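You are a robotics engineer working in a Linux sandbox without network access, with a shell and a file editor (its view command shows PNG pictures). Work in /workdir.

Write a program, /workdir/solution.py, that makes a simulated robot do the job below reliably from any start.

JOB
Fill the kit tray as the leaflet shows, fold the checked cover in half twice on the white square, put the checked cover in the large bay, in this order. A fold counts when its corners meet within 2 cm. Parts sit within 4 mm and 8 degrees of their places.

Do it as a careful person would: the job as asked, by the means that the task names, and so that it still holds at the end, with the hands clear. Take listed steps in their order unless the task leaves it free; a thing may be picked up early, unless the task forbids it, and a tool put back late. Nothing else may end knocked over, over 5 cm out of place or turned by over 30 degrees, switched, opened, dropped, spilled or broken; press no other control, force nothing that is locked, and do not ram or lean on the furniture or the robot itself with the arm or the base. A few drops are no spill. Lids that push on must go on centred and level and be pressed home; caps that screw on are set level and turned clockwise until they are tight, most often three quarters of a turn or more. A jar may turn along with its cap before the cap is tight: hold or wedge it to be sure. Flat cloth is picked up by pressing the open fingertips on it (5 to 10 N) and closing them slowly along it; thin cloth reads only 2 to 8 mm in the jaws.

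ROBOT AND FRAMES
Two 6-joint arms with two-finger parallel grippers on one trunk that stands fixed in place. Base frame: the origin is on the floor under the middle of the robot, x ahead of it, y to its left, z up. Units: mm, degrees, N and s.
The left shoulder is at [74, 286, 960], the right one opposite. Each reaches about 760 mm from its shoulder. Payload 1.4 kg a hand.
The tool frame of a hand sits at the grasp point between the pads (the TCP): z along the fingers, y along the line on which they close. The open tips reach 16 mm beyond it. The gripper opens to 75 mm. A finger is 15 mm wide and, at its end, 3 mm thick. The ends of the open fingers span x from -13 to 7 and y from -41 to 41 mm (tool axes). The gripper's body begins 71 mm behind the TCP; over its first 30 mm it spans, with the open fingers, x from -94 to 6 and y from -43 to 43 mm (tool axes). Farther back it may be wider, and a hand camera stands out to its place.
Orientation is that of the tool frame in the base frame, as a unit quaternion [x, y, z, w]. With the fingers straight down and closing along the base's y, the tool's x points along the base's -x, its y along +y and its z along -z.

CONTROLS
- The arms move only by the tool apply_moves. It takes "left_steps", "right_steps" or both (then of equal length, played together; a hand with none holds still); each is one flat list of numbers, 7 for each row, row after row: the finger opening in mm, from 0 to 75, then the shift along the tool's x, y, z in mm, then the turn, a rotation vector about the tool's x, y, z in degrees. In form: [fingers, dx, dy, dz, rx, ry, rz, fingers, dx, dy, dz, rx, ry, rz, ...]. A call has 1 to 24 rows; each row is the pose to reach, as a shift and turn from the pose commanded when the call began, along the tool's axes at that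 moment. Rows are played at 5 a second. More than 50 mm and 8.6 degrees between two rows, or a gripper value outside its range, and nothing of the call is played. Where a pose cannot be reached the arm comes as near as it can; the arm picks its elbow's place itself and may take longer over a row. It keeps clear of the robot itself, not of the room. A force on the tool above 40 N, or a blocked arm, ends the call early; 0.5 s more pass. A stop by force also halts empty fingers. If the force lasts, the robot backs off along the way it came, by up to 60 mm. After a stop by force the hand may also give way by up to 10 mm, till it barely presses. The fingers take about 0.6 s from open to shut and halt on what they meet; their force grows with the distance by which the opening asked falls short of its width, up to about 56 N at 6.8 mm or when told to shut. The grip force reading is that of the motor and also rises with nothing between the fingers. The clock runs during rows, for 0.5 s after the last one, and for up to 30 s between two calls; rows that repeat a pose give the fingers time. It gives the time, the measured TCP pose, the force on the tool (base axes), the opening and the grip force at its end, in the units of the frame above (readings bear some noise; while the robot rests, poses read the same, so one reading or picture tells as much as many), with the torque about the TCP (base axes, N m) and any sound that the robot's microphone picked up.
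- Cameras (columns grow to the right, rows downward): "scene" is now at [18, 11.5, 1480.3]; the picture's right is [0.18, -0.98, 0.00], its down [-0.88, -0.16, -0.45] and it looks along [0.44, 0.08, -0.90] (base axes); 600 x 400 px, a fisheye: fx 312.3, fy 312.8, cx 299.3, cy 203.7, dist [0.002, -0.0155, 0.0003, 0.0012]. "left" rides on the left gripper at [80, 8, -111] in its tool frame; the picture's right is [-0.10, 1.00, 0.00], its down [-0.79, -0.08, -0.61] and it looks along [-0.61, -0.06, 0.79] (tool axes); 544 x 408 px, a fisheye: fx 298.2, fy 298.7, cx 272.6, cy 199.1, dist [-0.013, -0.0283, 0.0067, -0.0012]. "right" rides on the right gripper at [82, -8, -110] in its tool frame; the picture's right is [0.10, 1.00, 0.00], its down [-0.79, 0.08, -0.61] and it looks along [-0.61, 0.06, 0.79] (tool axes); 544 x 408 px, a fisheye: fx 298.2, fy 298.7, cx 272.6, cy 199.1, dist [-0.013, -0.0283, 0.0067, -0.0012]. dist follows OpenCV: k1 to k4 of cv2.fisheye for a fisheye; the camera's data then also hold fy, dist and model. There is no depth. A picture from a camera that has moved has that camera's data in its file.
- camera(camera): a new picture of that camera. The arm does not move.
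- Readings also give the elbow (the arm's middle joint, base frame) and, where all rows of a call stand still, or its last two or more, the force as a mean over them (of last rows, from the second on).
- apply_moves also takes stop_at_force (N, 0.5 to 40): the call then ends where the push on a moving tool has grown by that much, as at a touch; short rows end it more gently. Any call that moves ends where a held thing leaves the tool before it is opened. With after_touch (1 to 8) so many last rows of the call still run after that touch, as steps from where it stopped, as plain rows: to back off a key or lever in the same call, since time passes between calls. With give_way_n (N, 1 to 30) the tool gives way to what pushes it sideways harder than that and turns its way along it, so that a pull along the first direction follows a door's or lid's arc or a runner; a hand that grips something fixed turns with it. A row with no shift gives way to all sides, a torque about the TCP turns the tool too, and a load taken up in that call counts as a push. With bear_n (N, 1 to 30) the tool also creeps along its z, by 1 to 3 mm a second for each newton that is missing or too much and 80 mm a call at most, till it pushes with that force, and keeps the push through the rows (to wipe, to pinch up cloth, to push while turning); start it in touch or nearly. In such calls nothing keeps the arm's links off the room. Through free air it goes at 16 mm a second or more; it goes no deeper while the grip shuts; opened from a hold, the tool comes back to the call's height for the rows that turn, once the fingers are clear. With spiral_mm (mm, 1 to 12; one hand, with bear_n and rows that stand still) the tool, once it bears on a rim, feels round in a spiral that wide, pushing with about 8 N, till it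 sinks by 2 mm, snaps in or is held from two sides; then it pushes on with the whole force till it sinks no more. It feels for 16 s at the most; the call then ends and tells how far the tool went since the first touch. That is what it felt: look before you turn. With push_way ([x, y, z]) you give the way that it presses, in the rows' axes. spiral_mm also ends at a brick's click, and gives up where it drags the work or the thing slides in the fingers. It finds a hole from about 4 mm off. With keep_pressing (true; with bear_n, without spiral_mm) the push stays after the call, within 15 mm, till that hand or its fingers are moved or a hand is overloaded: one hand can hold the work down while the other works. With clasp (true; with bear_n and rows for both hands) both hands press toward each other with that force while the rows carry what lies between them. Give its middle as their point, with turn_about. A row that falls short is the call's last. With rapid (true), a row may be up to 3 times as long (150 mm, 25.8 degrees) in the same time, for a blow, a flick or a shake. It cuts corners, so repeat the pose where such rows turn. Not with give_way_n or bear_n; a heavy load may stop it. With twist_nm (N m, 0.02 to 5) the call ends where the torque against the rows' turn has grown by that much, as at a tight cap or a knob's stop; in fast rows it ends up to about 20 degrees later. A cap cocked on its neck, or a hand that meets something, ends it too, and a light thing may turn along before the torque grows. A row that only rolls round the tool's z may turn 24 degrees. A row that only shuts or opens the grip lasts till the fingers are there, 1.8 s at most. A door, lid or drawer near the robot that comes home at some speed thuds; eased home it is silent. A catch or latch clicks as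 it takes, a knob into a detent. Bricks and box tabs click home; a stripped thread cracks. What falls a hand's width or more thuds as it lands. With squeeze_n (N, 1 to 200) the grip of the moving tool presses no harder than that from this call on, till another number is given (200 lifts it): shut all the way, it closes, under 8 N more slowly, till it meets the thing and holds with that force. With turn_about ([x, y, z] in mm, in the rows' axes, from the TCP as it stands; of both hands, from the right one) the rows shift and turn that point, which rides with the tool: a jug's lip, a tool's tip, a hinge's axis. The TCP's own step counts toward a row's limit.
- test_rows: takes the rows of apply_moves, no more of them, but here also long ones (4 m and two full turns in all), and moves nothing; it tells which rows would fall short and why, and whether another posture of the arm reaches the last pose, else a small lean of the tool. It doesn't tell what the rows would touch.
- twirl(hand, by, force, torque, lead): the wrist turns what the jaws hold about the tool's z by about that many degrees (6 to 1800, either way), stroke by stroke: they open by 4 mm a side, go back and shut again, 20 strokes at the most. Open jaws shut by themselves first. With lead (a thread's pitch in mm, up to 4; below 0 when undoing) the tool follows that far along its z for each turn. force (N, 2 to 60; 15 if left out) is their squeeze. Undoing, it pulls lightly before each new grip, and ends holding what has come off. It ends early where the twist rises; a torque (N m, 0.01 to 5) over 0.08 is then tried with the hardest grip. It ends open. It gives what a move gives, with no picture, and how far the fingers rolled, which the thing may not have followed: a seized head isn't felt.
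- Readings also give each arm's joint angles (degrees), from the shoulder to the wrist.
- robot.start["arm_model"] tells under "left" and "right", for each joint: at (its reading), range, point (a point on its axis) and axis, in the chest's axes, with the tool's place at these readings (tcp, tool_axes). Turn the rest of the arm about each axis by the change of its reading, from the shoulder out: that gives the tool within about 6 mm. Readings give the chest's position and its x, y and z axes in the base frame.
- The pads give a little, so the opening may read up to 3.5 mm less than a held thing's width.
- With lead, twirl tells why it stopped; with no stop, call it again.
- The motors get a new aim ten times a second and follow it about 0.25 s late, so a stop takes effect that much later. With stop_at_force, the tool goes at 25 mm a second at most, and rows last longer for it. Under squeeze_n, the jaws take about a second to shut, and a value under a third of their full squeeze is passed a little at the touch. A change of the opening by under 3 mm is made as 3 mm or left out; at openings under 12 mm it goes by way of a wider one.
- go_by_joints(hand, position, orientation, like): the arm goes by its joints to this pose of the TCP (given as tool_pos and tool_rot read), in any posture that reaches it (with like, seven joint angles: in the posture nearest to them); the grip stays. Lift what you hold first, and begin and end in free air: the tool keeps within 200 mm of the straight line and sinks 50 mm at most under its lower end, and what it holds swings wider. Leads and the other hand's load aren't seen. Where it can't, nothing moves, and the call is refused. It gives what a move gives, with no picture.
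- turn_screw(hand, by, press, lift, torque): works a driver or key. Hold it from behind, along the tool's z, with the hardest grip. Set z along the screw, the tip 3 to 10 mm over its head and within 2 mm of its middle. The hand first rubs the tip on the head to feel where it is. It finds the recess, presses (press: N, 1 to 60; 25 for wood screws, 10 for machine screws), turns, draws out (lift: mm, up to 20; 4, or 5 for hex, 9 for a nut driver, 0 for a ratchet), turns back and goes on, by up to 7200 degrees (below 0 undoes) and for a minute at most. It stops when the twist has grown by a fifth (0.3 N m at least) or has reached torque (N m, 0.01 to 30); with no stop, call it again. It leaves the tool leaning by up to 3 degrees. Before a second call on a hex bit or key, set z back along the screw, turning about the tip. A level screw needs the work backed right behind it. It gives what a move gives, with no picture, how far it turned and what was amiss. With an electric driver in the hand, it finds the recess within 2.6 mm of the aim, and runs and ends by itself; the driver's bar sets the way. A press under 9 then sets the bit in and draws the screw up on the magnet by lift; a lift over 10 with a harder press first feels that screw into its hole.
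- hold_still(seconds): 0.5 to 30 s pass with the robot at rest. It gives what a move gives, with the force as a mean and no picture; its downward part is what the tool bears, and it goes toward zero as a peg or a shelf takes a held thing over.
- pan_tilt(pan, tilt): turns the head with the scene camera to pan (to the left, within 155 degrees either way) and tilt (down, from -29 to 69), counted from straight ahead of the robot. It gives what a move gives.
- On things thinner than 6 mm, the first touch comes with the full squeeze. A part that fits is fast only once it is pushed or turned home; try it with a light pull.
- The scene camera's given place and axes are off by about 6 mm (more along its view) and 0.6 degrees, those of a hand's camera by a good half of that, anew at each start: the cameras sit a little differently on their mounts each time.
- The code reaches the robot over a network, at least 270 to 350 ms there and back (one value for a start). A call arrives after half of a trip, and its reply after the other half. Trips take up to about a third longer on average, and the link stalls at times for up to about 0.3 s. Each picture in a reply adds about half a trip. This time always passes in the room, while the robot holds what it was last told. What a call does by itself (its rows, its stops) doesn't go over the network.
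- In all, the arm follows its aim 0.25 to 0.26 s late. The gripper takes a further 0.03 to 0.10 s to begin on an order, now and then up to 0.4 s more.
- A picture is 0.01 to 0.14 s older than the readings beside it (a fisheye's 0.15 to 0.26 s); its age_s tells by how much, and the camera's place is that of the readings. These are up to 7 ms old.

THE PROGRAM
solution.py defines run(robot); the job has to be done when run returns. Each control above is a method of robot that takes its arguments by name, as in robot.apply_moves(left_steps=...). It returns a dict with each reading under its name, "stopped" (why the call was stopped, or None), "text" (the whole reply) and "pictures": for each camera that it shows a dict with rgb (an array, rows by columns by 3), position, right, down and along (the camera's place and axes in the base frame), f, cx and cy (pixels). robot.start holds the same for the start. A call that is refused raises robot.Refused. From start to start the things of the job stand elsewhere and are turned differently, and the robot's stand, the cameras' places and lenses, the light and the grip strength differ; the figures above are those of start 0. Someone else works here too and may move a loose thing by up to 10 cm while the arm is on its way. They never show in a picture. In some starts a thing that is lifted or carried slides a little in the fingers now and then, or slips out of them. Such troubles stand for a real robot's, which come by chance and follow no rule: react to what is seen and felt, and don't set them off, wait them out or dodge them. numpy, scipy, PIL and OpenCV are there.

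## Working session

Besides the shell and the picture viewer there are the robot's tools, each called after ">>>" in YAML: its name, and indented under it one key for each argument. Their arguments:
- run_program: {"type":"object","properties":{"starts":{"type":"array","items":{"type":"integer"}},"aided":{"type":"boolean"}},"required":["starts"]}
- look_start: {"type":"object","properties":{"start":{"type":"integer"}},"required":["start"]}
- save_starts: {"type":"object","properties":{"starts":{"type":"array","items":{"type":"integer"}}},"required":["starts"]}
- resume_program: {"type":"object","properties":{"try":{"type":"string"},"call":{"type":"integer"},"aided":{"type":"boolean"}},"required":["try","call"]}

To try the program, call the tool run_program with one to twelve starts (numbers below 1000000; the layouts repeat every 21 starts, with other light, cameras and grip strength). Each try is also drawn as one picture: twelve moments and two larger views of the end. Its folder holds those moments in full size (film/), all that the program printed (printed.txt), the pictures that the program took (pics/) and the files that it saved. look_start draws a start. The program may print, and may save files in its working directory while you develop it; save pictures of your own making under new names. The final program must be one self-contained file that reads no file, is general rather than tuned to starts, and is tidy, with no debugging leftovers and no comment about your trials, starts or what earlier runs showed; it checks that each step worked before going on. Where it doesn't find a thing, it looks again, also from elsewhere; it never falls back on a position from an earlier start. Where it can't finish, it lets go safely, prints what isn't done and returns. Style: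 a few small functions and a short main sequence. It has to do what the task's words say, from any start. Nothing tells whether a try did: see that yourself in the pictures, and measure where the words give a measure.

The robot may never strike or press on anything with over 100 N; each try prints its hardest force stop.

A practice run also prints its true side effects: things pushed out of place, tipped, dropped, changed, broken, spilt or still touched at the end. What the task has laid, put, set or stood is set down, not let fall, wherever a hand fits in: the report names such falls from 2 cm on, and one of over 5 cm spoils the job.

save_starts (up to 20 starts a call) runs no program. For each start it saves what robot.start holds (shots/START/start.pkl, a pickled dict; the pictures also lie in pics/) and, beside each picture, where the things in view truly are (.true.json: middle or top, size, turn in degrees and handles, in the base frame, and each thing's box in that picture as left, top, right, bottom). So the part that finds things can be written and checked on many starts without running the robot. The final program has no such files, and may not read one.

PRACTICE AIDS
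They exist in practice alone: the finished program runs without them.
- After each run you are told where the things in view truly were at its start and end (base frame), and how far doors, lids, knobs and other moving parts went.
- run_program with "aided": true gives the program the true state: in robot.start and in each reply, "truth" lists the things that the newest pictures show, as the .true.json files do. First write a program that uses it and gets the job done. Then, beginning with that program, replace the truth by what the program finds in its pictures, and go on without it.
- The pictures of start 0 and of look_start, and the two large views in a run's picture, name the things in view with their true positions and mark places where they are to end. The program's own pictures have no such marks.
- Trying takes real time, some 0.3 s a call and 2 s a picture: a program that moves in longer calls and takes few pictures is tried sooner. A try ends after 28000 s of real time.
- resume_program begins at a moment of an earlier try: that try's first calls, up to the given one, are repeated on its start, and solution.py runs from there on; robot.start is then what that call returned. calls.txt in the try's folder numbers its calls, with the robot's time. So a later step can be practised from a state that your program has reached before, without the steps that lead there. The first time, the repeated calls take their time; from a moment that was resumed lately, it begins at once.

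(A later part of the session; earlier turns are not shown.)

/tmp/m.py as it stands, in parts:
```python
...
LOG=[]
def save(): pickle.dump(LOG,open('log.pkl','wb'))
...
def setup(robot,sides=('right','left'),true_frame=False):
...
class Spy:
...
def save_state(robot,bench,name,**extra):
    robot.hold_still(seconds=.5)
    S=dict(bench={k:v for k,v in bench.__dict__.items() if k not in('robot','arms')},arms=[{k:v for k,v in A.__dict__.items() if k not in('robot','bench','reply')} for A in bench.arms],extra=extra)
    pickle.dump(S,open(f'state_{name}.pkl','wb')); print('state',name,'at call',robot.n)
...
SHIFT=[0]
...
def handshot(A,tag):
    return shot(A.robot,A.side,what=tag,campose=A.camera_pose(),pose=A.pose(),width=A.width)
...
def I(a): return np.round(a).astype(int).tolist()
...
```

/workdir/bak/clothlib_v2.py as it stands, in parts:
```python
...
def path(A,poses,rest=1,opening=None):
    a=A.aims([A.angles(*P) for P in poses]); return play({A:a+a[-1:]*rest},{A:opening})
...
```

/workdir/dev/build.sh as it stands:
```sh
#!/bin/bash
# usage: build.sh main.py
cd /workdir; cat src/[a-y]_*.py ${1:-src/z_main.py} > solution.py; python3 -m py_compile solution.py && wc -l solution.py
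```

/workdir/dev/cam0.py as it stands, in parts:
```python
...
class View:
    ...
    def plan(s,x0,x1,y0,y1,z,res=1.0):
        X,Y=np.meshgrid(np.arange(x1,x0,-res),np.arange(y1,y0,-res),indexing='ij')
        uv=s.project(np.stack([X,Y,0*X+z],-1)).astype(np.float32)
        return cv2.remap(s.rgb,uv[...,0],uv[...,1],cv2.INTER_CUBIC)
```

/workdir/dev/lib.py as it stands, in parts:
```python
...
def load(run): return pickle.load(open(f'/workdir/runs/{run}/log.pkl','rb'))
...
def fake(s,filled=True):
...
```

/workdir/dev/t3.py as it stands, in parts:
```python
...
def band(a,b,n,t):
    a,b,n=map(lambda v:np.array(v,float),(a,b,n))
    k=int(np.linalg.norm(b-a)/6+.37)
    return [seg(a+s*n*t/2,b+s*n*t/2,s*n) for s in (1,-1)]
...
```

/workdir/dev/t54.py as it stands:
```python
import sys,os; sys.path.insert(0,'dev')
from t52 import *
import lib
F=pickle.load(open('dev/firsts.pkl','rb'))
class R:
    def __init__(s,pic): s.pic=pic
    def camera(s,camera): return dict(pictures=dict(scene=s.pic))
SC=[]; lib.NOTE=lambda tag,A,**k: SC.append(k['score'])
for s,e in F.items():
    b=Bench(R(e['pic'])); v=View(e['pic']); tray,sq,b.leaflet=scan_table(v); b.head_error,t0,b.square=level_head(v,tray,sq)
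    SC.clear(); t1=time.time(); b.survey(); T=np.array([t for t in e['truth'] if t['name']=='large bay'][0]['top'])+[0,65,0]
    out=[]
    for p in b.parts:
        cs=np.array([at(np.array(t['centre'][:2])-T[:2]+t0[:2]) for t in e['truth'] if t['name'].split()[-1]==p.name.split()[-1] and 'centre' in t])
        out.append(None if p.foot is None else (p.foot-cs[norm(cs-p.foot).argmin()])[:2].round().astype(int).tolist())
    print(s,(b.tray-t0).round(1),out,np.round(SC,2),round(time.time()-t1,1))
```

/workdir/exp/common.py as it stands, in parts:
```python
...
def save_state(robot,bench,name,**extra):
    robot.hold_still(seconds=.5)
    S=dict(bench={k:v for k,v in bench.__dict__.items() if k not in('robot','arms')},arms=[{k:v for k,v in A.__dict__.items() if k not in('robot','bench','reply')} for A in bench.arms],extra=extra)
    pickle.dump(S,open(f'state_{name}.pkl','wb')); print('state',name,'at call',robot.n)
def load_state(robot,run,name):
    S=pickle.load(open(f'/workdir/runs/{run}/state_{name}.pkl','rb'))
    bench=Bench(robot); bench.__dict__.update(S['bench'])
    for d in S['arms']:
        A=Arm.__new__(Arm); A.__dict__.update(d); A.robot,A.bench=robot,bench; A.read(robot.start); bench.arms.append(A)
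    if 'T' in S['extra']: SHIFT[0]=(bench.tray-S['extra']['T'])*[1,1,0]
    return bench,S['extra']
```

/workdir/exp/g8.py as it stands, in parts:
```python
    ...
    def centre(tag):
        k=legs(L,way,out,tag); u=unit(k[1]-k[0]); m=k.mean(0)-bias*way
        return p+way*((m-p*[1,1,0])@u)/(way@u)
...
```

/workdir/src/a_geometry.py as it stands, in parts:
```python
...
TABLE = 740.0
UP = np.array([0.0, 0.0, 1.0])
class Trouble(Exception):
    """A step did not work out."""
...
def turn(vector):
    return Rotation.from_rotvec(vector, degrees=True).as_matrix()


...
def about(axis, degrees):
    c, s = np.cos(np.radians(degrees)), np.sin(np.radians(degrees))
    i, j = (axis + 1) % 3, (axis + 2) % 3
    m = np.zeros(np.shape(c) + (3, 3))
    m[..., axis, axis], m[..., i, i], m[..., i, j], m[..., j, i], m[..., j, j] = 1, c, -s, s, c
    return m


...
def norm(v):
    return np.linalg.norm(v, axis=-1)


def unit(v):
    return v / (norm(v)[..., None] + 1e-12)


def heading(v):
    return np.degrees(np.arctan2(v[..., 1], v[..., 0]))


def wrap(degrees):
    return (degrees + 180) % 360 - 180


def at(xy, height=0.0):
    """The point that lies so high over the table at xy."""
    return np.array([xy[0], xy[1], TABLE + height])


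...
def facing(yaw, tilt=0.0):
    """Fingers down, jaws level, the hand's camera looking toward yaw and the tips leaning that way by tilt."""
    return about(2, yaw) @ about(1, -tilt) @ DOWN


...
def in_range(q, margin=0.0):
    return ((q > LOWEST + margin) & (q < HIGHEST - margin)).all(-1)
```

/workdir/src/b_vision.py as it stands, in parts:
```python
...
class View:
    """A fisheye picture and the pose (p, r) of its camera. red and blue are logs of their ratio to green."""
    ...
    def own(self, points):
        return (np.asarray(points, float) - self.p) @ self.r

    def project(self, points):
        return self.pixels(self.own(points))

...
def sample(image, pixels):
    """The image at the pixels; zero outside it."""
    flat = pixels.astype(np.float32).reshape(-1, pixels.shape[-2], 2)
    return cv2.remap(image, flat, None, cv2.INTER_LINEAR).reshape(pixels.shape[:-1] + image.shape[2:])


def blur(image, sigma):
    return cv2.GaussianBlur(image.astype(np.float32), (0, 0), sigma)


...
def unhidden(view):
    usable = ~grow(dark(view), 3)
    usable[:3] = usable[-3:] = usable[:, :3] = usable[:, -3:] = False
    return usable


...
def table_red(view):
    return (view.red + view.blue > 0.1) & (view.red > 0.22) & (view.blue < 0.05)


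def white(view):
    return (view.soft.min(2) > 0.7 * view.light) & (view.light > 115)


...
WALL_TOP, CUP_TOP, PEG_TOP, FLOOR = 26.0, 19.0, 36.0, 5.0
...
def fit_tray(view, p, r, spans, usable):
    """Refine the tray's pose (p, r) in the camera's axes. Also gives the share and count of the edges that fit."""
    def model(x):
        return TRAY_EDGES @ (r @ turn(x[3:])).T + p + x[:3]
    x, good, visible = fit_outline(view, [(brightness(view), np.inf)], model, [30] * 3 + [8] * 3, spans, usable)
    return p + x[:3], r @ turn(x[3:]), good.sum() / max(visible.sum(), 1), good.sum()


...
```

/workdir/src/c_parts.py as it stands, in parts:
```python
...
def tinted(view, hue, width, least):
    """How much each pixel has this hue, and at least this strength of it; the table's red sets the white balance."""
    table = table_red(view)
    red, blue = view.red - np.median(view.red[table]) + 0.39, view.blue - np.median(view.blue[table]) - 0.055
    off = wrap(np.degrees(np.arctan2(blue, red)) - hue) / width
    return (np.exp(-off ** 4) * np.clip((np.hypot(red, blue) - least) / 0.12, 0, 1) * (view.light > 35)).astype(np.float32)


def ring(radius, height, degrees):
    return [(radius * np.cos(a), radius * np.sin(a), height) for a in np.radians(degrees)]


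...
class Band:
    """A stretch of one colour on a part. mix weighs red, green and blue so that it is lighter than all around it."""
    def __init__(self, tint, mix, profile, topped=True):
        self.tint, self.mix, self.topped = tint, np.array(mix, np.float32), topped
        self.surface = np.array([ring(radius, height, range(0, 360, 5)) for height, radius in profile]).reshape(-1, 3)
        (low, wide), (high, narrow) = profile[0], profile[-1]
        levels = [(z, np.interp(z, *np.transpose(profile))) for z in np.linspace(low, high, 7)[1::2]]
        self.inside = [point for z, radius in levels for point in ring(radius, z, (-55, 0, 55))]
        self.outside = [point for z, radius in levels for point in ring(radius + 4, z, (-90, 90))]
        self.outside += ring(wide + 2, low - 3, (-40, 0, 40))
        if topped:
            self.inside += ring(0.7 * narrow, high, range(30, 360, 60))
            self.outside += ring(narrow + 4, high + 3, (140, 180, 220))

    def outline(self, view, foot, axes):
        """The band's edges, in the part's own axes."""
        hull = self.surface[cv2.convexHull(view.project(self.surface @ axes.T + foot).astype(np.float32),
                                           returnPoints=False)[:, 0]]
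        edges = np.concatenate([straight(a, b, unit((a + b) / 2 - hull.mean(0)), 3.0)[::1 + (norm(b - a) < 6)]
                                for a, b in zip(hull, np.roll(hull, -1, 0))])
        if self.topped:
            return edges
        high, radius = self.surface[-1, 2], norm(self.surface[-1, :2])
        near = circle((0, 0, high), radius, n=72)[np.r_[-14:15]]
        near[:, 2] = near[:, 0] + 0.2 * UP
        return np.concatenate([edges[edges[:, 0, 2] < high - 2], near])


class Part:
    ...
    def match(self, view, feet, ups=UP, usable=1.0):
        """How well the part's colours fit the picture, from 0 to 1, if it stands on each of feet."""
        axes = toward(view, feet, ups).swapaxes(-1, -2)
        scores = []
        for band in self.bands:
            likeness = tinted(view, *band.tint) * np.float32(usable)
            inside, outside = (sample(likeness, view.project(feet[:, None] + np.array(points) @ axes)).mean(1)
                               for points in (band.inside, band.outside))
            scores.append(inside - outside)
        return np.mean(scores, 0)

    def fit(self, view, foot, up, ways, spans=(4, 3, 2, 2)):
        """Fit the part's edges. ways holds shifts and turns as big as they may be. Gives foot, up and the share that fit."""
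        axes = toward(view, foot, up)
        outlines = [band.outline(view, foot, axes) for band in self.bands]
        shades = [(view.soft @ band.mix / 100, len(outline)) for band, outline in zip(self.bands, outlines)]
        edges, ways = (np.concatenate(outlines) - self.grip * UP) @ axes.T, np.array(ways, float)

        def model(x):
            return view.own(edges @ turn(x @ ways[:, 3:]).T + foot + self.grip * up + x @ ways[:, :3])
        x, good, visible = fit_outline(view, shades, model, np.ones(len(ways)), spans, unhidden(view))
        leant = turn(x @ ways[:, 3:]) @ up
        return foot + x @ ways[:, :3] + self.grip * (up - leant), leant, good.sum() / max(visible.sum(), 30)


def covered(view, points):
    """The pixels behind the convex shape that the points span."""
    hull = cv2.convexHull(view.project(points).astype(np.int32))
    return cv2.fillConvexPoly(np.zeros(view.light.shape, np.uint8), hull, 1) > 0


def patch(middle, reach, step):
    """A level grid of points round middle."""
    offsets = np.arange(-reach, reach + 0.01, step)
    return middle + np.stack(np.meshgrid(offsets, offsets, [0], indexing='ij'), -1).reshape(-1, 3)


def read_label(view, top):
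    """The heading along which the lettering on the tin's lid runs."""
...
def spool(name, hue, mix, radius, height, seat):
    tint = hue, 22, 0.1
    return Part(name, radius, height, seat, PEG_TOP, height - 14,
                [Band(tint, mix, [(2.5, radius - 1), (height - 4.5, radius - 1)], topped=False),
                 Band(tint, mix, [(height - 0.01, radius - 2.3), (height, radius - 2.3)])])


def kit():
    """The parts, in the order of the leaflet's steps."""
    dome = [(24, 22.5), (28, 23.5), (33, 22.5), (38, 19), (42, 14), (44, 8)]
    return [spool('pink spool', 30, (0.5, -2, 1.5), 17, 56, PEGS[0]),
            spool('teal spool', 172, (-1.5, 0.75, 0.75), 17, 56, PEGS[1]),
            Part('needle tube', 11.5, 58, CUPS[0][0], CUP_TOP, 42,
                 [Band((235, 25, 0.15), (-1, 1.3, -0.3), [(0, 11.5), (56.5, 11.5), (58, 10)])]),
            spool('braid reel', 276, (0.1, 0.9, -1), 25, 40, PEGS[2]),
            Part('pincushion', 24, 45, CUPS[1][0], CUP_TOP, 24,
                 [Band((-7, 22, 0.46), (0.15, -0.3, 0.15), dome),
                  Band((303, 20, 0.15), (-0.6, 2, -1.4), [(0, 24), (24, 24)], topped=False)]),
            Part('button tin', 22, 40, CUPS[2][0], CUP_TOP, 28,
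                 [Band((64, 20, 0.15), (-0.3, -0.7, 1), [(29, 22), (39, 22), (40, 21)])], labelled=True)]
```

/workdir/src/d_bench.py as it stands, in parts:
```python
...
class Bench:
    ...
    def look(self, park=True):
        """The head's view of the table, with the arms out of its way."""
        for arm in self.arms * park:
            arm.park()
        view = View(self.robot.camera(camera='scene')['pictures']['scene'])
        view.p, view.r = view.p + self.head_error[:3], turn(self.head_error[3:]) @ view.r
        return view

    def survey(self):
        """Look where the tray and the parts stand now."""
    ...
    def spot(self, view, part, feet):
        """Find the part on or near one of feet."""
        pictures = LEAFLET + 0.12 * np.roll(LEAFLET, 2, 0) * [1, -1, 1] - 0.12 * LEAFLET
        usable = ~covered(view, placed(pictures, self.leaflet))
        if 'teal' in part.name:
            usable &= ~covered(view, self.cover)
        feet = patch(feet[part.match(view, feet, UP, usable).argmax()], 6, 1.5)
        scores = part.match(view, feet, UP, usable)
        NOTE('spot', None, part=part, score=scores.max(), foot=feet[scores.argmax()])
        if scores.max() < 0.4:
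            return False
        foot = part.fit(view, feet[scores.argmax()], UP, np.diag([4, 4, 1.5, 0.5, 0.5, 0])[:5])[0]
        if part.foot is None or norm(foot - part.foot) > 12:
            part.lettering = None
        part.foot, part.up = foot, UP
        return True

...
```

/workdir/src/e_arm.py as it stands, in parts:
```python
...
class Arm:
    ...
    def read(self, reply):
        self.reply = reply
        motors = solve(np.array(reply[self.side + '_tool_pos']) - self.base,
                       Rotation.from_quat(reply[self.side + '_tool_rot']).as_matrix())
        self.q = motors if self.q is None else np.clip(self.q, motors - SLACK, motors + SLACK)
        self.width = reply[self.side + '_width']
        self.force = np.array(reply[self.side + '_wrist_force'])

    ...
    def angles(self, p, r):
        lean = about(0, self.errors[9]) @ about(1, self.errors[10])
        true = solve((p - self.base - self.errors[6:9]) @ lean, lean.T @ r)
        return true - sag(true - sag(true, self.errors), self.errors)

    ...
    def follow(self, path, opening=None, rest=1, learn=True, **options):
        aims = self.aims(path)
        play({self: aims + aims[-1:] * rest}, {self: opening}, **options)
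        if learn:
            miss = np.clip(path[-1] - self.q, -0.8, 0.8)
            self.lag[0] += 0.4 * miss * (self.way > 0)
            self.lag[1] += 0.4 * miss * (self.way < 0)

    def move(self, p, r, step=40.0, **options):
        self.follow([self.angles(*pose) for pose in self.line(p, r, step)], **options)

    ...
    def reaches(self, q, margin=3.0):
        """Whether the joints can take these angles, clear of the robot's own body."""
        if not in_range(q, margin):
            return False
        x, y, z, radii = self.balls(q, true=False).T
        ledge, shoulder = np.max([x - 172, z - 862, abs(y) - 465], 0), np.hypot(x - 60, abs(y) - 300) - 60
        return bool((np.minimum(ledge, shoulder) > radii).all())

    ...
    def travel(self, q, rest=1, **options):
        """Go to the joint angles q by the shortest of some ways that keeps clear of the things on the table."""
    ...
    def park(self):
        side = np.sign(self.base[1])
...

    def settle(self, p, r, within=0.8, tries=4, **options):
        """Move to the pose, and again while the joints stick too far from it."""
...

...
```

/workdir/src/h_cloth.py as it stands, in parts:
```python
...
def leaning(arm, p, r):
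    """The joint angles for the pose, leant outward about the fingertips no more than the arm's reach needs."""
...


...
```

View /workdir/m.png

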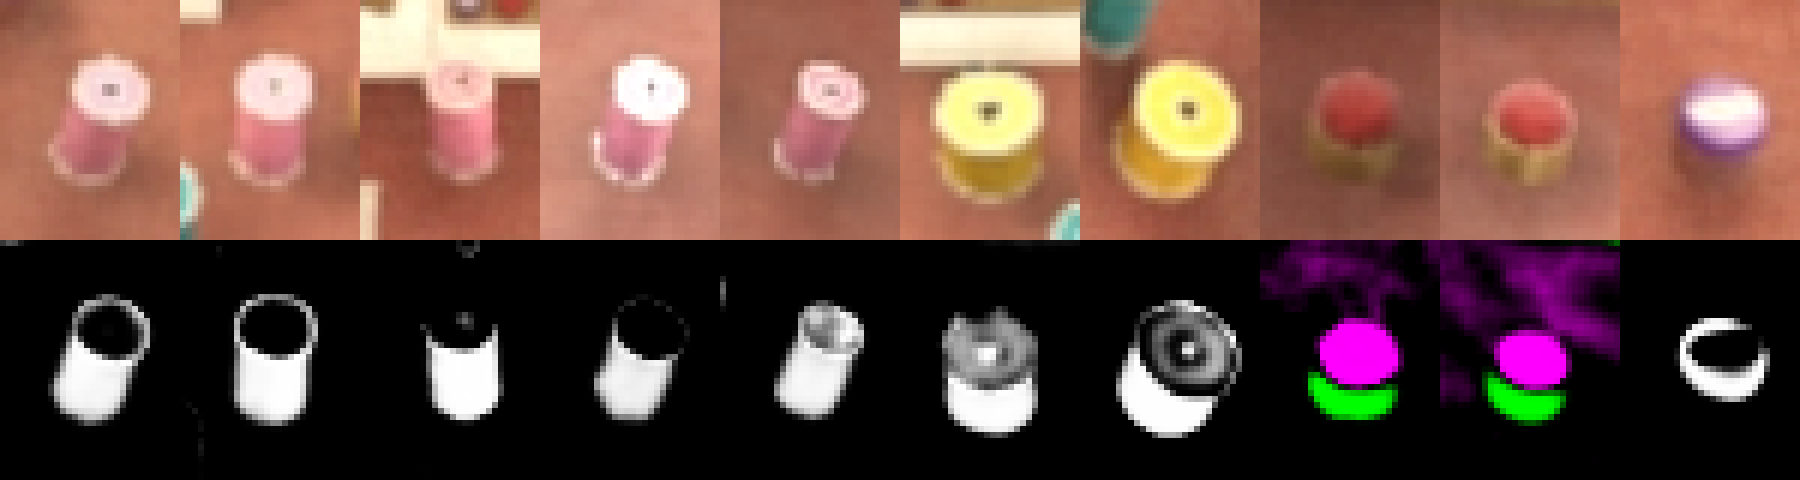

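```bash
cd /workdir && python3 - <<'E'
s=open('src/c_parts.py').read()
s=s.replace("for z in np.linspace(low, high, 7)[1::2]]","for z in np.linspace(low + 2.5, high - 2.5, 4)]")
s=s.replace("""        for band in self.bands:
            likeness = tinted(view, *band.tint) * np.float32(usable)""","""        for band in filter(lambda band: band.tint, self.bands):
            likeness = blur(tinted(view, *band.tint) * usable, 0.6)""")
s=s.replace("""    tint = hue, 22, 0.1
""","")
s=s.replace("[Band(tint, mix, [(2.5","[Band((hue, 22, 0.1), mix, [(2.5").replace("Band(tint, mix, [(height - 0.01","Band(None, mix, [(height - 0.01")
s=s.replace("ring(wide + 2, low - 3, (-40, 0, 40))","ring(wide + 2, low - 2, (-40, -15, 15, 40))")
s=s.replace("(-7, 22, 0.46)","(-7, 22, 0.48)")
open('src/c_parts.py','w').write(s)
E
python3 dev/t54.py; python3 dev/t52.py
```

```text
0 [-0. -0. -0.] [[1, -1], [1, -1], [-1, 0], [0, -1], [4, 0], [1, -1]] [0.66 0.63 0.63 0.77 0.7  0.7 ] 1.3
10 [ 0.  0. -0.] [[1, -2], [1, 0], [-1, 0], [2, -1], [4, -1], [2, 0]] [0.67 0.61 0.61 0.77 0.65 0.62] 1.3
11 [0.1 0.  0. ] [[2, -1], [6, -2], [3, -1], [1, -3], [9, -1], [4, 0]] [0.7  0.63 0.67 0.74 0.65 0.76] 1.3
16 [ 0. -0. -0.] [[0, 0], [1, 1], [0, 1], [1, 1], [4, 1], [1, 0]] [0.7  0.59 0.61 0.72 0.66 0.7 ] 1.7
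2 [-0. -0. -0.] [[-2, 0], [-1, 1], [1, 3], [-1, 2], [3, 1], [-1, 1]] [0.7  0.61 0.65 0.66 0.66 0.75] 1.8
5 [0. 0. 0.] [[-1, 1], [2, 0], [-1, 1], [4, 0], [4, 0], [1, 0]] [0.63 0.56 0.65 0.71 0.59 0.71] 1.8
1 [0.1 0.1 0. ] [[0, -2], [1, -1], [-3, 0], [0, -2], [3, -3], [1, -1]] [0.66 0.67 0.61 0.76 0.69 0.75] 2.1
4 [-0. -0. -0.] [[2, -2], [-1, -1], [1, -1], [-1, -1], [4, -3], [-1, -1]] [0.73 0.7  0.71 0.76 0.65 0.57] 2.4
6 [-0.  0.  0.] [[2, -1], [1, 0], [-1, 0], [0, -1], [5, -3], [2, 0]] [0.7  0.69 0.64 0.82 0.64 0.7 ] 2.6
14 [-0. -0. -0.] [[-2, -1], [0, -1], [3, -1], [22, -17], [4, 0], [1, -1]] [0.7  0.58 0.73 0.64 0.62 0.71] 2.0
9 [-0.1  0.   0. ] [[2, -1], [5, -3], [1, -1], [1, -3], [7, -3], [2, 0]] [0.69 0.63 0.64 0.76 0.66 0.74] 1.7
teal spool 11 min [0.73 0.17 0.17] max [0.94 0.49 0.98] 
  med [ 0.79  0.39  0.93 -0.27 -1.03  2.19 -0.15 -0.13 -0.86 -0.03] sd [11.28  5.08  1.4   0.15  0.13  1.2   0.78]
pink spool 12 min [0.03 0.01 0.1 ] max [0.98 0.48 0.97] 
  med [ 0.87  0.32  0.94  0.27 -0.42  1.09 -0.56 -0.08  0.29 -0.62] sd [ 2.41 24.59  1.3   0.33  0.19  1.43  0.91]
braid reel 12 min [0.72 0.12 0.18] max [0.98 0.65 0.97] 
  med [ 0.91  0.41  0.92  0.72 -1.2   0.45 -0.05  0.08  0.33 -0.21] sd [7.67 2.25 1.18 0.34 0.14 1.24 0.72]
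needle tube 11 min [0.77 0.01 0.99] max [0.92 0.23 1.  ] 
  med [ 0.84  0.05  1.    2.87  0.   -3.45  0.17 -0.02  0.2  -0.44] sd [1.21 1.53 1.14 0.17 0.1  0.51 0.57]
button tin 12 min [0.79 0.15 0.86] max [0.95 0.37 1.  ] 
  med [ 0.88  0.24  1.   -0.67 -1.62  1.03 -0.07 -0.1  -2.85 -0.62] sd [15.54  7.4   1.48  0.22  0.11  3.56  1.18]
pincushion 11 min [0.64 0.11 0.2 ] max [0.89 0.2  0.36] 
  med [ 0.81  0.14  0.29  0.14 -1.83  2.95  0.6   0.19 -2.3  -0.69] sd [4.79 2.14 1.44 0.21 0.13 0.95 0.72]
0.07967472076416016
```

```bash
cd /workdir && python3 - <<'E'
s=open('src/c_parts.py').read()
a=s.index("        levels = [(z"); b=s.index("    def outline(self")
s=s[:a]+'''        levels = [(z, np.interp(z, *np.transpose(profile))) for z in np.linspace(low + 2.5, high - 2.5, 4)]
        self.side = [point for z, radius in levels for point in ring(radius, z, (-55, 0, 55))]
        self.outside = [point for z, radius in levels for point in ring(radius + 4, z, (-90, 90))]
        self.outside += ring(wide + 2, low - 2, (-40, -15, 15, 40))

'''+s[b:]
a=s.index("        scores = []\n"); b=s.index("    def fit(self")
s=s[:a]+'''
        def share(likeness, points):
            return sample(blur(likeness * usable, 0.6), view.project(feet[:, None] + np.array(points) @ axes)).mean(1)
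        bands = [(band, tinted(view, *band.tint)) for band in self.bands if band.tint]
        sides = np.mean([share(likeness, band.side) - share(likeness, band.outside) for band, likeness in bands], 0)
        top = share(np.maximum(bands[0][1], white(view)), ring(0.6 * self.radius, self.height - 2, range(30, 360, 60)))
        beyond = share(bands[0][1], ring(self.radius + 4, self.height + 3, (140, 180, 220)))
        return sides * (0.5 + 0.5 * top - 0.3 * beyond)

'''+s[b:]
open('src/c_parts.py','w').write(s)
E
python3 dev/t54.py; python3 dev/t52.py
```

```text
0 [-0. -0. -0.] [[1, -1], [1, -1], [1, -1], [0, -1], [4, 0], [1, -1]] [0.65 0.63 0.51 0.76 0.5  0.7 ] 2.3
10 [ 0.  0. -0.] [[1, -2], [1, 0], [3, -2], [2, -1], [4, 0], [2, -1]] [0.67 0.61 0.51 0.77 0.48 0.66] 1.9
11 [0.1 0.  0. ] [[2, -1], [6, -2], [4, -1], [1, -3], [9, -2], [4, 0]] [0.68 0.63 0.57 0.74 0.47 0.73] 1.8
16 [ 0. -0. -0.] [[0, 0], [1, 1], [3, 0], [1, 0], [4, -1], [1, 0]] [0.68 0.59 0.49 0.7  0.46 0.72] 2.3
2 [-0. -0. -0.] [[-2, 0], [-1, 1], [1, 3], [0, 2], [3, 1], [-1, 1]] [0.68 0.61 0.53 0.52 0.46 0.73] 2.3
5 [0. 0. 0.] [[-1, 1], [2, 0], [2, 0], [3, 0], [4, 0], [1, 0]] [0.63 0.56 0.56 0.71 0.41 0.71] 2.0
1 [0.1 0.1 0. ] [[0, -2], [1, -1], [0, -2], [0, -2], [3, -3], [2, -1]] [0.66 0.67 0.49 0.76 0.48 0.72] 1.8
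4 [-0. -0. -0.] [[2, -2], [-1, -1], [3, 0], [-1, -1], [4, -3], [-1, -1]] [0.73 0.7  0.61 0.54 0.44 0.73] 2.1
6 [-0.  0.  0.] [[2, -2], [1, 0], [3, -1], [0, -1], [5, -3], [2, 0]] [0.69 0.69 0.53 0.81 0.44 0.71] 2.3
14 [-0. -0. -0.] [[-2, -1], [0, -1], [3, -1], [-1, 0], [3, 0], [1, -1]] [0.69 0.58 0.65 0.65 0.43 0.76] 2.1
9 [-0.1  0.   0. ] [[2, -1], [5, -3], [4, -2], [1, -3], [7, -3], [2, 0]] [0.68 0.63 0.52 0.76 0.46 0.73] 1.9
teal spool 11 min [0.72 0.09 0.79] max [0.94 0.44 0.98] 
  med [ 0.78  0.2   0.93 -0.47 -1.4   2.64 -0.15 -0.14 -1.57 -0.4 ] sd [0.84 0.76 1.34 0.16 0.15 1.19 0.76]
pink spool 12 min [0.02 0.01 0.1 ] max [0.98 0.4  0.97] 
  med [ 0.87  0.17  0.94  0.27 -0.42  1.09 -0.56 -0.08  0.29 -0.62] sd [ 2.41 24.59  1.3   0.33  0.19  1.43  0.91]
braid reel 12 min [0.6  0.06 0.21] max [0.98 0.49 0.97] 
  med [ 0.87  0.23  0.94  0.37 -1.2   0.   -0.05  0.08  0.8  -0.55] sd [4.83 1.67 1.3  0.31 0.15 1.28 0.7 ]
needle tube 11 min [0.68 0.   0.99] max [0.89 0.18 1.  ] 
  med [ 0.76  0.05  1.    2.87  0.   -3.45  0.17 -0.02  0.2  -0.44] sd [1.21 1.53 1.14 0.17 0.1  0.51 0.57]
button tin 12 min [0.78 0.11 0.92] max [1.   0.51 1.  ] 
  med [ 0.96  0.19  1.   -0.44 -1.62  1.03 -0.07 -0.1  -2.85 -0.3 ] sd [15.47  7.38  1.56  0.2   0.11  3.42  1.35]
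pincushion 11 min [0.42 0.05 0.06] max [0.65 0.13 0.36] 
  med [ 0.59  0.07  0.3   0.14 -1.73  3.32  0.54  0.21 -2.09 -0.32] sd [5.4  1.76 1.79 0.32 0.18 1.64 0.84]
0.07561969757080078
```

```bash
cd /workdir && sed -i 's/scores.max() < 0.4/scores.max() < 0.3/' src/d_bench.py && cat > src/g_kit.py <<'E'


# ---------------------------------------------------------------- planning the way of a part

PAD = np.array([-1.5, 0.0, 7.0])  # where the axis of a held part crosses the pads
TILTS, YAWS = np.arange(0, 57, 4), np.arange(-180, 180, 10)
HOVER = 60.0


def grasp_pose(part, foot, r):
    return foot + part.grip * UP - r @ PAD, r


def grasp_costs(arm, part, foot, yaws, gap, tilts=TILTS):
    """How awkward it is to hold the part on foot, by tilt and yaw; endless where the arm cannot."""
    p, r = grasp_pose(part, foot, facing(yaws, tilts[:, None]))
    low, high = arm.angles(p, r), arm.angles(p + HOVER * UP, r)
    costs = (low[..., 4] / 40) ** 2 + (low[..., 5] / 90) ** 2 + (32 / low[..., 2]) ** 4 + ((tilts[:, None] - 12) / 25) ** 2
    costs[~(in_range(low, 4) & in_range(high, 2))] = np.inf
    for k in zip(*np.nonzero(costs < np.inf)):
        room = arm.room(low[k], 2 * part.radius + gap, part)
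        costs[k] += 10 / (room + 1) if room > 0.5 and arm.reaches(low[k]) else np.inf
    return costs


def stopovers(bench, part):
    """Free spots on the table from which the tray is within easy reach, the handiest first."""
    feet = patch(part.foot, 360, 20)
    bare = sample(table_red(bench.view).astype(np.float32), bench.view.project(feet[:, None] + ring(40, 0, range(0, 360, 30))))
    others = [other.foot for other in bench.parts if other.foot is not None and other is not part]
    feet = feet[(bare.min(1) > 0.5) & (cdist(feet, others).min(1) > 90) & (norm(feet - part.foot) > 70)]
    out = np.min([norm((feet - arm.base)[:, :2]) for arm in bench.arms], 0)
    return feet[np.argsort(abs(out - 420) + 0.15 * norm(feet - part.foot))]


def plan_transfer(bench, part):
    """The arm, its hand's turn at the part and at the goal, and that goal: the seat if it can be, else a stopover."""
    spin = 0.0 if part.lettering is None else wrap(bench.tray[2] - 90 - part.lettering)
    picks = {arm: grasp_costs(arm, part, part.foot, YAWS, 20) for arm in bench.arms}
    astray = abs(wrap(YAWS - YAWS[:, None])) * (part.lettering is not None)

    def best(foot, penalty, gap):
        plans = [(np.inf,)]
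        for arm, pick in picks.items():
            usable = pick.min(1) < np.inf
            if usable.any():
                place = grasp_costs(arm, part, foot, YAWS + spin, gap, TILTS[usable])
                costs = pick[usable, :, None] + place[:, None] + penalty
                tilt, here, there = np.unravel_index(costs.argmin(), costs.shape)
                tilt = TILTS[usable][tilt]
                plans.append((costs.min(), arm, facing(YAWS[here], tilt), facing(YAWS[there] + spin, tilt)))
        return min(plans, key=lambda plan: plan[0])
    cost, *direct = best(bench.seat(part) + 4 * UP, 1000 * astray, 8)
    NOTE('plan', None, part=part, cost=cost, plan=direct)
    if cost > P.direct:
        for foot in stopovers(bench, part)[:40]:
            price, *plan = best(foot, astray / 12, 14)
            if price < np.inf:
                return *plan, foot
    if cost > 1000:
        raise Trouble(f'the {part.name} is out of reach')
    return *direct, None


# ---------------------------------------------------------------- moving a part

class Hold:
    """A part in a hand. foot and up are in the tool's axes."""

    def __init__(self, arm, part):
        self.arm, self.part = arm, part
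        p, r = arm.pose()
        self.foot, self.up = (part.foot - p) @ r * [1, 0, 1], unit(part.up @ r * [1, 0, 1])
        part.foot = None

    def measure(self):
        """Look how the part sits in the hand now. Gives the view; raises Trouble if the part is gone."""
        view, (p, r), part = self.arm.look(), self.arm.pose(), self.part
        slips = np.array(list(product(range(-12, 13, 3), range(-30, 10, 3), range(-40, 41, 8))))
        ups = about(1, slips[:, 2]) @ self.up
        feet = self.foot + part.grip * (self.up - ups) + slips[:, :1] * np.cross([0, 1, 0], self.up) + slips[:, 1:2] * self.up
        scores = part.match(view, p + feet @ r.T, ups @ r.T)
        k = (scores - norm(slips / [60, 60, 160])).argmax()
        if abs(self.arm.width - 2 * part.radius) > 8 or scores[k] < 0.2:
            raise Trouble(f'the {part.name} is not in the hand')
        ways = np.kron(np.eye(2), r) @ np.diag([3, 0.7, 3, 0.7, 2.5, 0.1])
        foot, up, share = part.fit(view, p + r @ feet[k], r @ ups[k], ways.T)
        self.foot, self.up = (foot - p) @ r, up @ r
        self.arm.load = np.pad(part.shape(self.foot, self.up), ((0, 0), (0, 1)))
        NOTE('held', self.arm, hold=self, view=view, slip=slips[k], score=scores[k], share=share)
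        return view

    def pose(self, foot, r, up=UP):
        """The tool's pose, turned about like r, that stands the part on foot."""
        axis = np.cross(r @ self.up, up)
        r = turn(unit(axis) * np.degrees(np.arctan2(norm(axis), up @ r @ self.up))) @ r
        return foot - r @ self.foot, r

    def where(self):
        p, r = self.arm.pose()
        return p + r @ self.foot, r @ self.up

    def release(self):
        """Open the fingers a little and draw them up."""
        arm, part, (p, r) = self.arm, self.part, self.arm.pose()
        part.foot, part.up = self.where()
        arm.load = arm.load[:0]
        wide = 2 * part.radius + 8
        arm.follow([arm.q] * 4, [wide], learn=False)
        arm.follow([leaning(arm, p + height * UP, r) for height in (2, 6, 12, 20, 30, 45, HOVER)], rest=3, learn=False)


def spot_by_hand(arm, part, reach):
    """Look for the part near its place; the others are looked for too, as they may have been moved."""
    view, bench = arm.look(), arm.bench
    NOTE('look', arm, part=part, view=view)
    if not bench.spot(view, part, patch(part.foot * [1, 1, 0] + TABLE * UP, reach, 4)):
        raise Trouble(f'the {part.name} is not where it was')
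    return view


def take(arm, part, r):
    """Take the part from the table. Gives the hold, or None if what the hand sees calls for a new plan."""
    expected, known, opening = part.foot, part.lettering is not None, min(75.0, 2 * part.radius + 20)
    arm.travel(arm.angles(*grasp_pose(part, part.foot + HOVER * UP, r)), opening=opening, rest=3)
    view = spot_by_hand(arm, part, 120)
    if norm(part.foot - expected) > 15:
        return None
    if part.labelled and not known:
        part.lettering = read_label(view, part.foot + part.height * UP)
        return None
    arm.move(*grasp_pose(part, part.foot + 28 * UP, r), 12)
    for _ in range(3):
        expected = part.foot
        arm.settle(*grasp_pose(part, part.foot, r), 1.5, 2, step=6)
        spot_by_hand(arm, part, 12)
        if norm(part.foot - expected) < 2.5:
            break
    arm.follow([arm.q] * 6, 0.0, learn=False, squeeze_n=P.squeeze)
    hold = Hold(arm, part)
    hold.measure()
    p, r = arm.pose()
    arm.follow([leaning(arm, p + height * UP, r) for height in (2, 5, 10, 18, 30, 45, HOVER)], rest=3, learn=False)
    hold.measure()
    return hold


def see_seat(arm, part, view, hidden):
    """The part's seat and the tray's up, as the hand's camera sees them past the hidden shapes."""
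    bench, usable = arm.bench, unhidden(view)
    for shape in hidden + [other.shape(other.foot, other.up) for other in bench.parts if other.foot is not None]:
        if view.own(shape)[:, 2].min() > 20:
            usable &= ~covered(view, shape)
    p, r, share, count = fit_tray(view, view.own(at(bench.tray)), view.r.T @ about(2, bench.tray[2]), (8, 6, 4, 3, 2, 2), usable)
    NOTE('tray', arm, share=share, count=count, off=view.p + view.r @ (p + r @ part.seat) - bench.seat(part), up=view.r @ r[:, 2])
    if share < 0.5 or count < 80:
        raise Trouble('the tray is not where it was')
    return view.p + view.r @ (p + r @ part.seat), view.r @ r[:, 2]


def insert(hold, r):
    """Bring the part over its seat by sight and lower it there. True if it went home."""
    arm, part = hold.arm, hold.part
    depth = part.entry - FLOOR

    def sight():
        view = hold.measure()
        seat, up = see_seat(arm, part, view, [part.shape(*hold.where())])
        NOTE('off', arm, off=hold.where()[0] - seat, lean=hold.where()[1] - up)
        return seat, up, hold.where()[0] - seat
    arm.travel(leaning(arm, *hold.pose(arm.bench.seat(part) + 70 * UP, r)), rest=3)
    seat, up, off = sight()
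    arm.move(*hold.pose(seat + (depth + 16) * up, r, up), 12)
    for attempt in range(4):
        for _ in range(4):
            arm.settle(*hold.pose(seat + (depth + 4) * up, r, up), 0.6, 3)
            seat, up, off = sight()
            if norm(off[:2]) < 0.9:
                break
        arm.move(*hold.pose(seat + 2 * up, r, up), 2.5, rest=2, learn=False)
        seat, up, off = sight()
        if off[2] < depth / 2:
            return True
    return False


def set_down(hold, foot, r):
    arm = hold.arm
    arm.travel(leaning(arm, *hold.pose(foot + HOVER * UP, r)), rest=3)
    hold.measure()
    arm.move(*hold.pose(foot + 12 * UP, r), 12)
    arm.settle(*hold.pose(foot + 6 * UP, r), 1.5, 2)
    arm.move(*hold.pose(foot - 1.5 * UP, r), 2.5, rest=2, learn=False)


def transfer(bench, part):
    """Take the part to its seat, or a step toward it. True once it is in its seat."""
    for _ in range(4):
        arm, here, there, stopover = plan_transfer(bench, part)
        for other in bench.arms:
            if other is not arm:
                other.park()
        hold = take(arm, part, here)
        if hold:
            break
    else:
        return False
    home = insert(hold, there) if stopover is None else set_down(hold, stopover, there)
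    hold.release()
    part.lettering = None
    NOTE('released', arm, part=part, home=home)
    return home
E
cat > exp/kitlib.py <<'E'
P.squeeze=25.; P.direct=12
def pic(view): return dict(rgb=view.rgb.astype(np.uint8),position=view.p,right=view.r[:,0],down=view.r[:,1],along=view.r[:,2],f=view.focal[0],fy=view.focal[1],cx=view.centre[0],cy=view.centre[1],dist=view.dist)
_cloth_note=NOTE
def F1(a): return ' '.join('%.1f'%x for x in a)
def NOTE(tag,A,**kw):
    if tag=='spot':
        if kw['score']<.4: print(' spot',kw['part'].name,'%.2f'%kw['score'],end='')
    elif tag=='plan':
        pl=kw['plan']; print('\n'+kw['part'].name,'cost %.1f'%kw['cost'],*((pl[0].side[0],I([np.degrees(np.arccos(-pl[1][2,2])),heading(pl[1][:,1])-90,heading(pl[2][:,1])-90])) if pl else ()),end='')
    elif tag=='look': LOG.append(dict(what=tag,side=A.side,pic=pic(kw['view']),name=kw['part'].name,foot=kw['part'].foot,pose=A.pose()))
    elif tag=='held':
        h=kw['hold']; LOG.append(dict(what=tag,side=A.side,pic=pic(kw['view']),name=h.part.name,foot=h.where()[0],up=h.where()[1],pose=A.pose(),width=A.width,tray=A.bench.tray,score=kw['score'],share=kw['share'],own=(h.foot,h.up),n=A.robot.n))
        if abs(kw['slip']).max()>3: print(' SLIP',kw['slip'],end='')
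    elif tag=='tray': LOG[-1]['trayfit']=kw
    elif tag=='off': LOG[-1]['off']=kw; print(' |',F1(kw['off']),end='')
    elif tag=='released':
        r=handshot(A,tag); LOG[-1]['name']=kw['part'].name; print(' home',kw['home'],end='')
    else: _cloth_note(tag,A,**kw)
E
cat > exp/p1.py <<'E'
def run(robot):
  try:
    robot=Spy(robot)
    bench,arms,r,T,x=setup(robot); SHIFT[0]=(bench.tray-T)*[1,1,0]
    save_state(robot,bench,'ready',T=T)
    for part in bench.parts:
        for _ in range(3):
            try:
                bench.survey()
                if transfer(bench,part): break
            except Trouble as e:
                print(' TROUBLE',e); 
                if any(len(A.load) for A in bench.arms): return
    bench.look(); print('\ncalls',robot.n)
  finally: save()
E
cat > dev/x.sh <<'E'
#!/bin/bash
cd /workdir; cat exp/common.py exp/clothlib.py exp/kitlib.py exp/$1.py > /tmp/m.py; dev/build.sh /tmp/m.py; echo ${2:-0} > /tmp/variant
E
cat > dev/t56.py <<'E'
import sys,os; sys.path.insert(0,'dev')
class P: direct=12
import lib; lib.P=P
from lib import *
import lib
def N(tag,A,**k):
    if tag=='plan': N.c=k['cost']
lib.NOTE=N
for s in range(20):
    b,arms,c,Ly=fake(s,filled=False); v=View(pickle.load(open(f'shots/{s}/start.pkl','rb'))['pictures']['scene']); b.view=v
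    used=[]
    for p in b.parts:
        ts=[t for t in Ly if t['name'].split()[-1]==p.name.split()[-1] and 'centre' in t and t['centre'][1]<500 and t not in used]
        if ts: p.foot=at(ts[0]['centre']); used.append(ts[0]); p.yaw=ts[0]['yaw']
    out=[]; t0=time.time()
    for p in b.parts:
        if p.foot is None: out.append('?'); continue
        if p.labelled: p.lettering=p.yaw
        o=''
        for _ in range(4):
            try: A,r0,r1,stop=plan_transfer(b,p)
            except Trouble as e: o+=' X'; break
            o+='%s%d(%.0f)'%(A.side[0],round(np.degrees(np.arccos(-r0[2,2]))),min(N.c,99))
            if stop is None: break
            p.foot=stop; o+='>'
            if p.labelled: p.lettering+=heading(r1[:,1])-heading(r0[:,1])
        p.foot=b.seat(p); out.append(o)
    print(s,*out,'%.0fs'%(time.time()-t0))
E
python3 dev/t56.py
```

```text
0 r16(1) r32(2) r16(1) r8(2) r20(4) r40(99)>r12(3) 3s
1 r12(1) r32(3) r12(1) r16(2) r12(3) r24(99)>r12(3) 4s
2 r16(1) r20(2) l16(1) l28(3) r20(5) l12(3) 5s
3 r12(1) r12(1) l16(1) r8(2) r20(5) r24(4) 6s
4 r20(1) l48(6) l24(2) r12(2) r48(9) r28(5) 5s
5 r16(1) r12(1) r12(1) r28(3)  X r32(7) 7s
6 r16(1) r16(1) r24(1) r8(2) r40(7) r8(4) 4s
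7 r12(1) r12(1) r12(1) r8(2) r4(4) l20(3) 6s
8 r12(1) r16(1) r12(1) r8(2) r4(4) r0(6) 6s
9 r40(4) r16(1) r12(1) r8(2) r20(4) l36(99)>l12(3) 6s
10 r12(1) r12(1) r12(1) r28(3) r8(3) r48(99)>r8(4) 6s
11 r28(2) r12(2) r12(1) r8(2) r36(99)>r8(4) r8(3) 8s
12 r12(1) r12(1) r20(1) r28(3) r8(3) r40(7) 6s
13 r16(1) r20(1) r20(1) r12(2) r8(3) r8(3) 5s
14 r12(1) r12(1) l24(1) r8(2) r28(6) r16(4) 7s
15 l28(2) r12(1) r12(1) r8(2) r8(3) l8(5) 7s
16 r12(1) r12(1) r12(1) r12(2) r24(5) r20(99)>r8(2) 9s
17 r12(1) r12(1) r12(1) r28(3) r8(3) r16(4) 6s
18 r12(1) r12(1) r16(1) r8(2)  X r8(2) 7s
19 r24(2) l24(1) r20(1) r8(2) r8(3) r8(2) 7s
```

```bash
cd /workdir && dev/x.sh p1 && cat > dev/t57.py <<'E'
import sys,os; sys.path.insert(0,'dev')
class P: direct=12
from lib import *
for s in (5,18):
    b,arms,c,Ly=fake(s,filled=False); t=[t for t in Ly if t['name']=='pincushion' and t['centre'][1]<500][0]; foot=at(t['centre']); A=arms[1]
    print(s,foot,norm((foot-A.base)[:2]),'leaflet',b.leaflet,'square',b.square)
    for padz in (7,11,14):
      for grip in (24,30):
        o=[]
        for tilt in range(40,61,4):
            r=facing(heading(foot-A.base),tilt); q=A.angles(foot+grip*UP-r@[-1.5,0,padz],r)
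            o.append('%d:%.0f/%.0f'%(tilt,q[2],A.room(q,68.)))
        print('  ',padz,grip,*o)
E
python3 dev/t57.py
```

```text
1617 solution.py
5 [ 765. -247.  740.] 706.9893917167358 leaflet [765.  50.   0.] square [435. 140.   0.]
   7 24 40:14/10 44:14/11 48:14/12 52:14/7 56:36/-4 60:46/-15
   7 30 40:14/16 44:14/17 48:14/18 52:14/13 56:37/2 60:47/-9
   11 24 40:14/13 44:14/14 48:14/15 52:21/10 56:40/-2 60:49/-13
   11 30 40:14/19 44:14/20 48:14/20 52:21/16 56:40/4 60:49/-7
   14 24 40:14/15 44:14/16 48:14/17 52:27/12 56:42/0 60:51/-11
   14 30 40:14/21 44:14/22 48:14/22 52:27/18 56:43/6 60:51/-5
18 [ 735. -129.  740.] 696.3232008198491 leaflet [715. 100.   0.] square [385. 190.   0.]
   7 24 40:14/-39 44:14/-44 48:14/-46 52:35/-46 56:46/-40 60:54/-35
   7 30 40:14/-36 44:14/-41 48:14/-46 52:35/-43 56:46/-37 60:54/-35
   11 24 40:14/-38 44:14/-43 48:14/-46 52:38/-42 56:49/-36 60:56/-34
   11 30 40:14/-35 44:14/-40 48:14/-45 52:38/-39 56:49/-35 60:57/-34
   14 24 40:14/-36 44:14/-42 48:18/-46 52:41/-40 56:51/-34 60:58/-33
   14 30 40:14/-33 44:14/-39 48:18/-43 52:41/-37 56:51/-34 60:58/-32
```

>>> run_program:
  starts: [0,3]
  aided: true

```text
start 0: the program crashed; ended at 131 s after 51 calls; force stops 0; side effects: none; picture: runs/104_start0/film.png
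truly, at the start (base frame, mm): thread spool middle [560.0, -173.0, 768.0], turned -54.0 degrees; thread spool middle [661.0, -327.0, 768.0], turned 97.0 degrees; braid reel middle [413.0, -484.0, 760.0], turned 20.0 degrees; needle tube middle [553.0, -472.0, 769.0], turned 164.0 degrees; button tin middle [705.0, -253.0, 760.0], turned 84.0 degrees; pincushion middle [580.0, -78.0, 763.0], turned 54.0 degrees; checked cover middle [456.0, 142.0, 741.0], its own corners [[339.0, 331.0, 741.0], [270.0, 37.0, 742.0], [564.0, -39.0, 741.0], [633.0, 256.0, 741.0]], 100% lying open; white square top [435.0, 140.0, 740.0], turned -90.0 degrees; large bay top [375.0, -290.0, 745.0], turned -90.0 degrees; kit tray middle [375.0, -225.0, 758.0], turned -90.0 degrees
truly, at the end (base frame, mm): thread spool middle [560.0, -173.0, 768.0], turned -54.0 degrees; thread spool middle [661.0, -327.0, 768.0], turned 97.0 degrees; braid reel middle [413.0, -484.0, 760.0], turned 20.0 degrees; needle tube middle [553.0, -472.0, 769.0], turned 164.0 degrees; button tin middle [705.0, -253.0, 760.0], turned 84.0 degrees; pincushion middle [580.0, -78.0, 763.0], turned 54.0 degrees; checked cover middle [456.0, 142.0, 741.0], its own corners [[339.0, 331.0, 741.0], [270.0, 37.0, 742.0], [564.0, -39.0, 741.0], [633.0, 256.0, 741.0]], 100% lying open; white square top [435.0, 140.0, 740.0], turned -90.0 degrees; large bay top [375.0, -290.0, 745.0], turned -90.0 degrees; fabric roll middle [380.0, 905.0, 775.0], turned -90.0 degrees; fabric roll middle [455.0, 905.0, 775.0], turned -90.0 degrees
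Traceback (most recent call last):
  File "solution.py", line 1607, in run
    save_state(robot,bench,'ready',T=T)
    ~~~~~~~~~~^^^^^^^^^^^^^^^^^^^^^^^^^
  File "solution.py", line 1543, in save_state
    pickle.dump(S,open(f'state_{name}.pkl','wb')); print('state',name,'at call',robot.n)
    ~~~~~~~~~~~^^^^^^^^^^^^^^^^^^^^^^^^^^^^^^^^^^
_pickle.PicklingError: Can't pickle <class '<run_path>.Part'>: import of module '<run_path>' failed

start 3: the program crashed; ended at 126 s after 52 calls; force stops 0; side effects: none; picture: runs/104_start3/film.png
truly, at the start (base frame, mm): thread spool middle [481.0, -314.0, 768.0], turned 117.0 degrees; thread spool middle [351.0, -341.0, 768.0], turned -93.0 degrees; braid reel middle [497.0, -222.0, 760.0], turned -147.0 degrees; needle tube middle [494.0, 17.0, 769.0], turned -82.0 degrees; button tin middle [566.0, -44.0, 760.0], turned 125.0 degrees; pincushion middle [588.0, -196.0, 763.0], turned -35.0 degrees; checked cover middle [403.0, 288.0, 741.0], its own corners [[196.0, 367.0, 741.0], [320.0, 92.0, 742.0], [599.0, 211.0, 741.0], [475.0, 487.0, 741.0]], 100% lying open; white square top [385.0, 240.0, 740.0], turned -90.0 degrees; large bay top [325.0, -190.0, 745.0], turned -90.0 degrees; kit tray middle [325.0, -125.0, 758.0], turned -90.0 degrees; leaflet middle [727.0, 176.0, 873.0], turned -88.0 degrees
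truly, at the end (base frame, mm): thread spool middle [481.0, -314.0, 768.0], turned 117.0 degrees; thread spool middle [351.0, -341.0, 768.0], turned -93.0 degrees; braid reel middle [497.0, -222.0, 760.0], turned -147.0 degrees; needle tube middle [494.0, 17.0, 769.0], turned -82.0 degrees; button tin middle [566.0, -44.0, 760.0], turned 125.0 degrees; pincushion middle [588.0, -196.0, 763.0], turned -35.0 degrees; checked cover middle [403.0, 288.0, 741.0], its own corners [[196.0, 367.0, 741.0], [320.0, 92.0, 742.0], [599.0, 211.0, 741.0], [475.0, 487.0, 741.0]], 100% lying open; white square top [385.0, 240.0, 740.0], turned -90.0 degrees; large bay top [325.0, -190.0, 745.0], turned -90.0 degrees
Traceback (most recent call last):
  File "solution.py", line 1607, in run
    save_state(robot,bench,'ready',T=T)
    ~~~~~~~~~~^^^^^^^^^^^^^^^^^^^^^^^^^
  File "solution.py", line 1543, in save_state
    pickle.dump(S,open(f'state_{name}.pkl','wb')); print('state',name,'at call',robot.n)
    ~~~~~~~~~~~^^^^^^^^^^^^^^^^^^^^^^^^^^^^^^^^^^
_pickle.PicklingError: Can't pickle <class '<run_path>.Part'>: import of module '<run_path>' failed
```

```bash
cd /workdir && python3 - <<'E'
s=open('exp/common.py').read()
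s=s.replace("if k not in('robot','arms')},","if k not in('robot','arms','parts','view')},parts=[(p.foot,p.up,p.lettering) for p in bench.parts],")
s=s.replace("bench.__dict__.update(S['bench'])","bench.__dict__.update(S['bench']); bench.parts=kit()\n    for p,v in zip(bench.parts,S.get('parts',[])): p.foot,p.up,p.lettering=v")
open('exp/common.py','w').write(s)
E
dev/x.sh p1; rm -f m.png; python3 - <<'E'
import cv2,numpy as np,json
ims=[]
for s in (18,5):
    im=cv2.imread(f'shots/{s}/pics/000_scene.png'); ims.append(cv2.resize(im[0:200,200:500],None,fx=3,fy=3,interpolation=cv2.INTER_CUBIC))
    print([ (t['name'],t.get('centre'),t.get('size'),t.get('yaw')) for t in json.load(open(f'shots/{s}/pics/000_scene.true.json'))['things'] if t['name'] in('leaflet','pincushion')])
cv2.imwrite('m.png',np.hstack(ims))
E
```

```text
1618 solution.py
[('pincushion', [735.0, -129.0, 763.0], [48.0, 48.0, 45.0], -29.0)]
[('pincushion', [765.0, -247.0, 763.0], [48.0, 48.0, 45.0], 34.0)]
```

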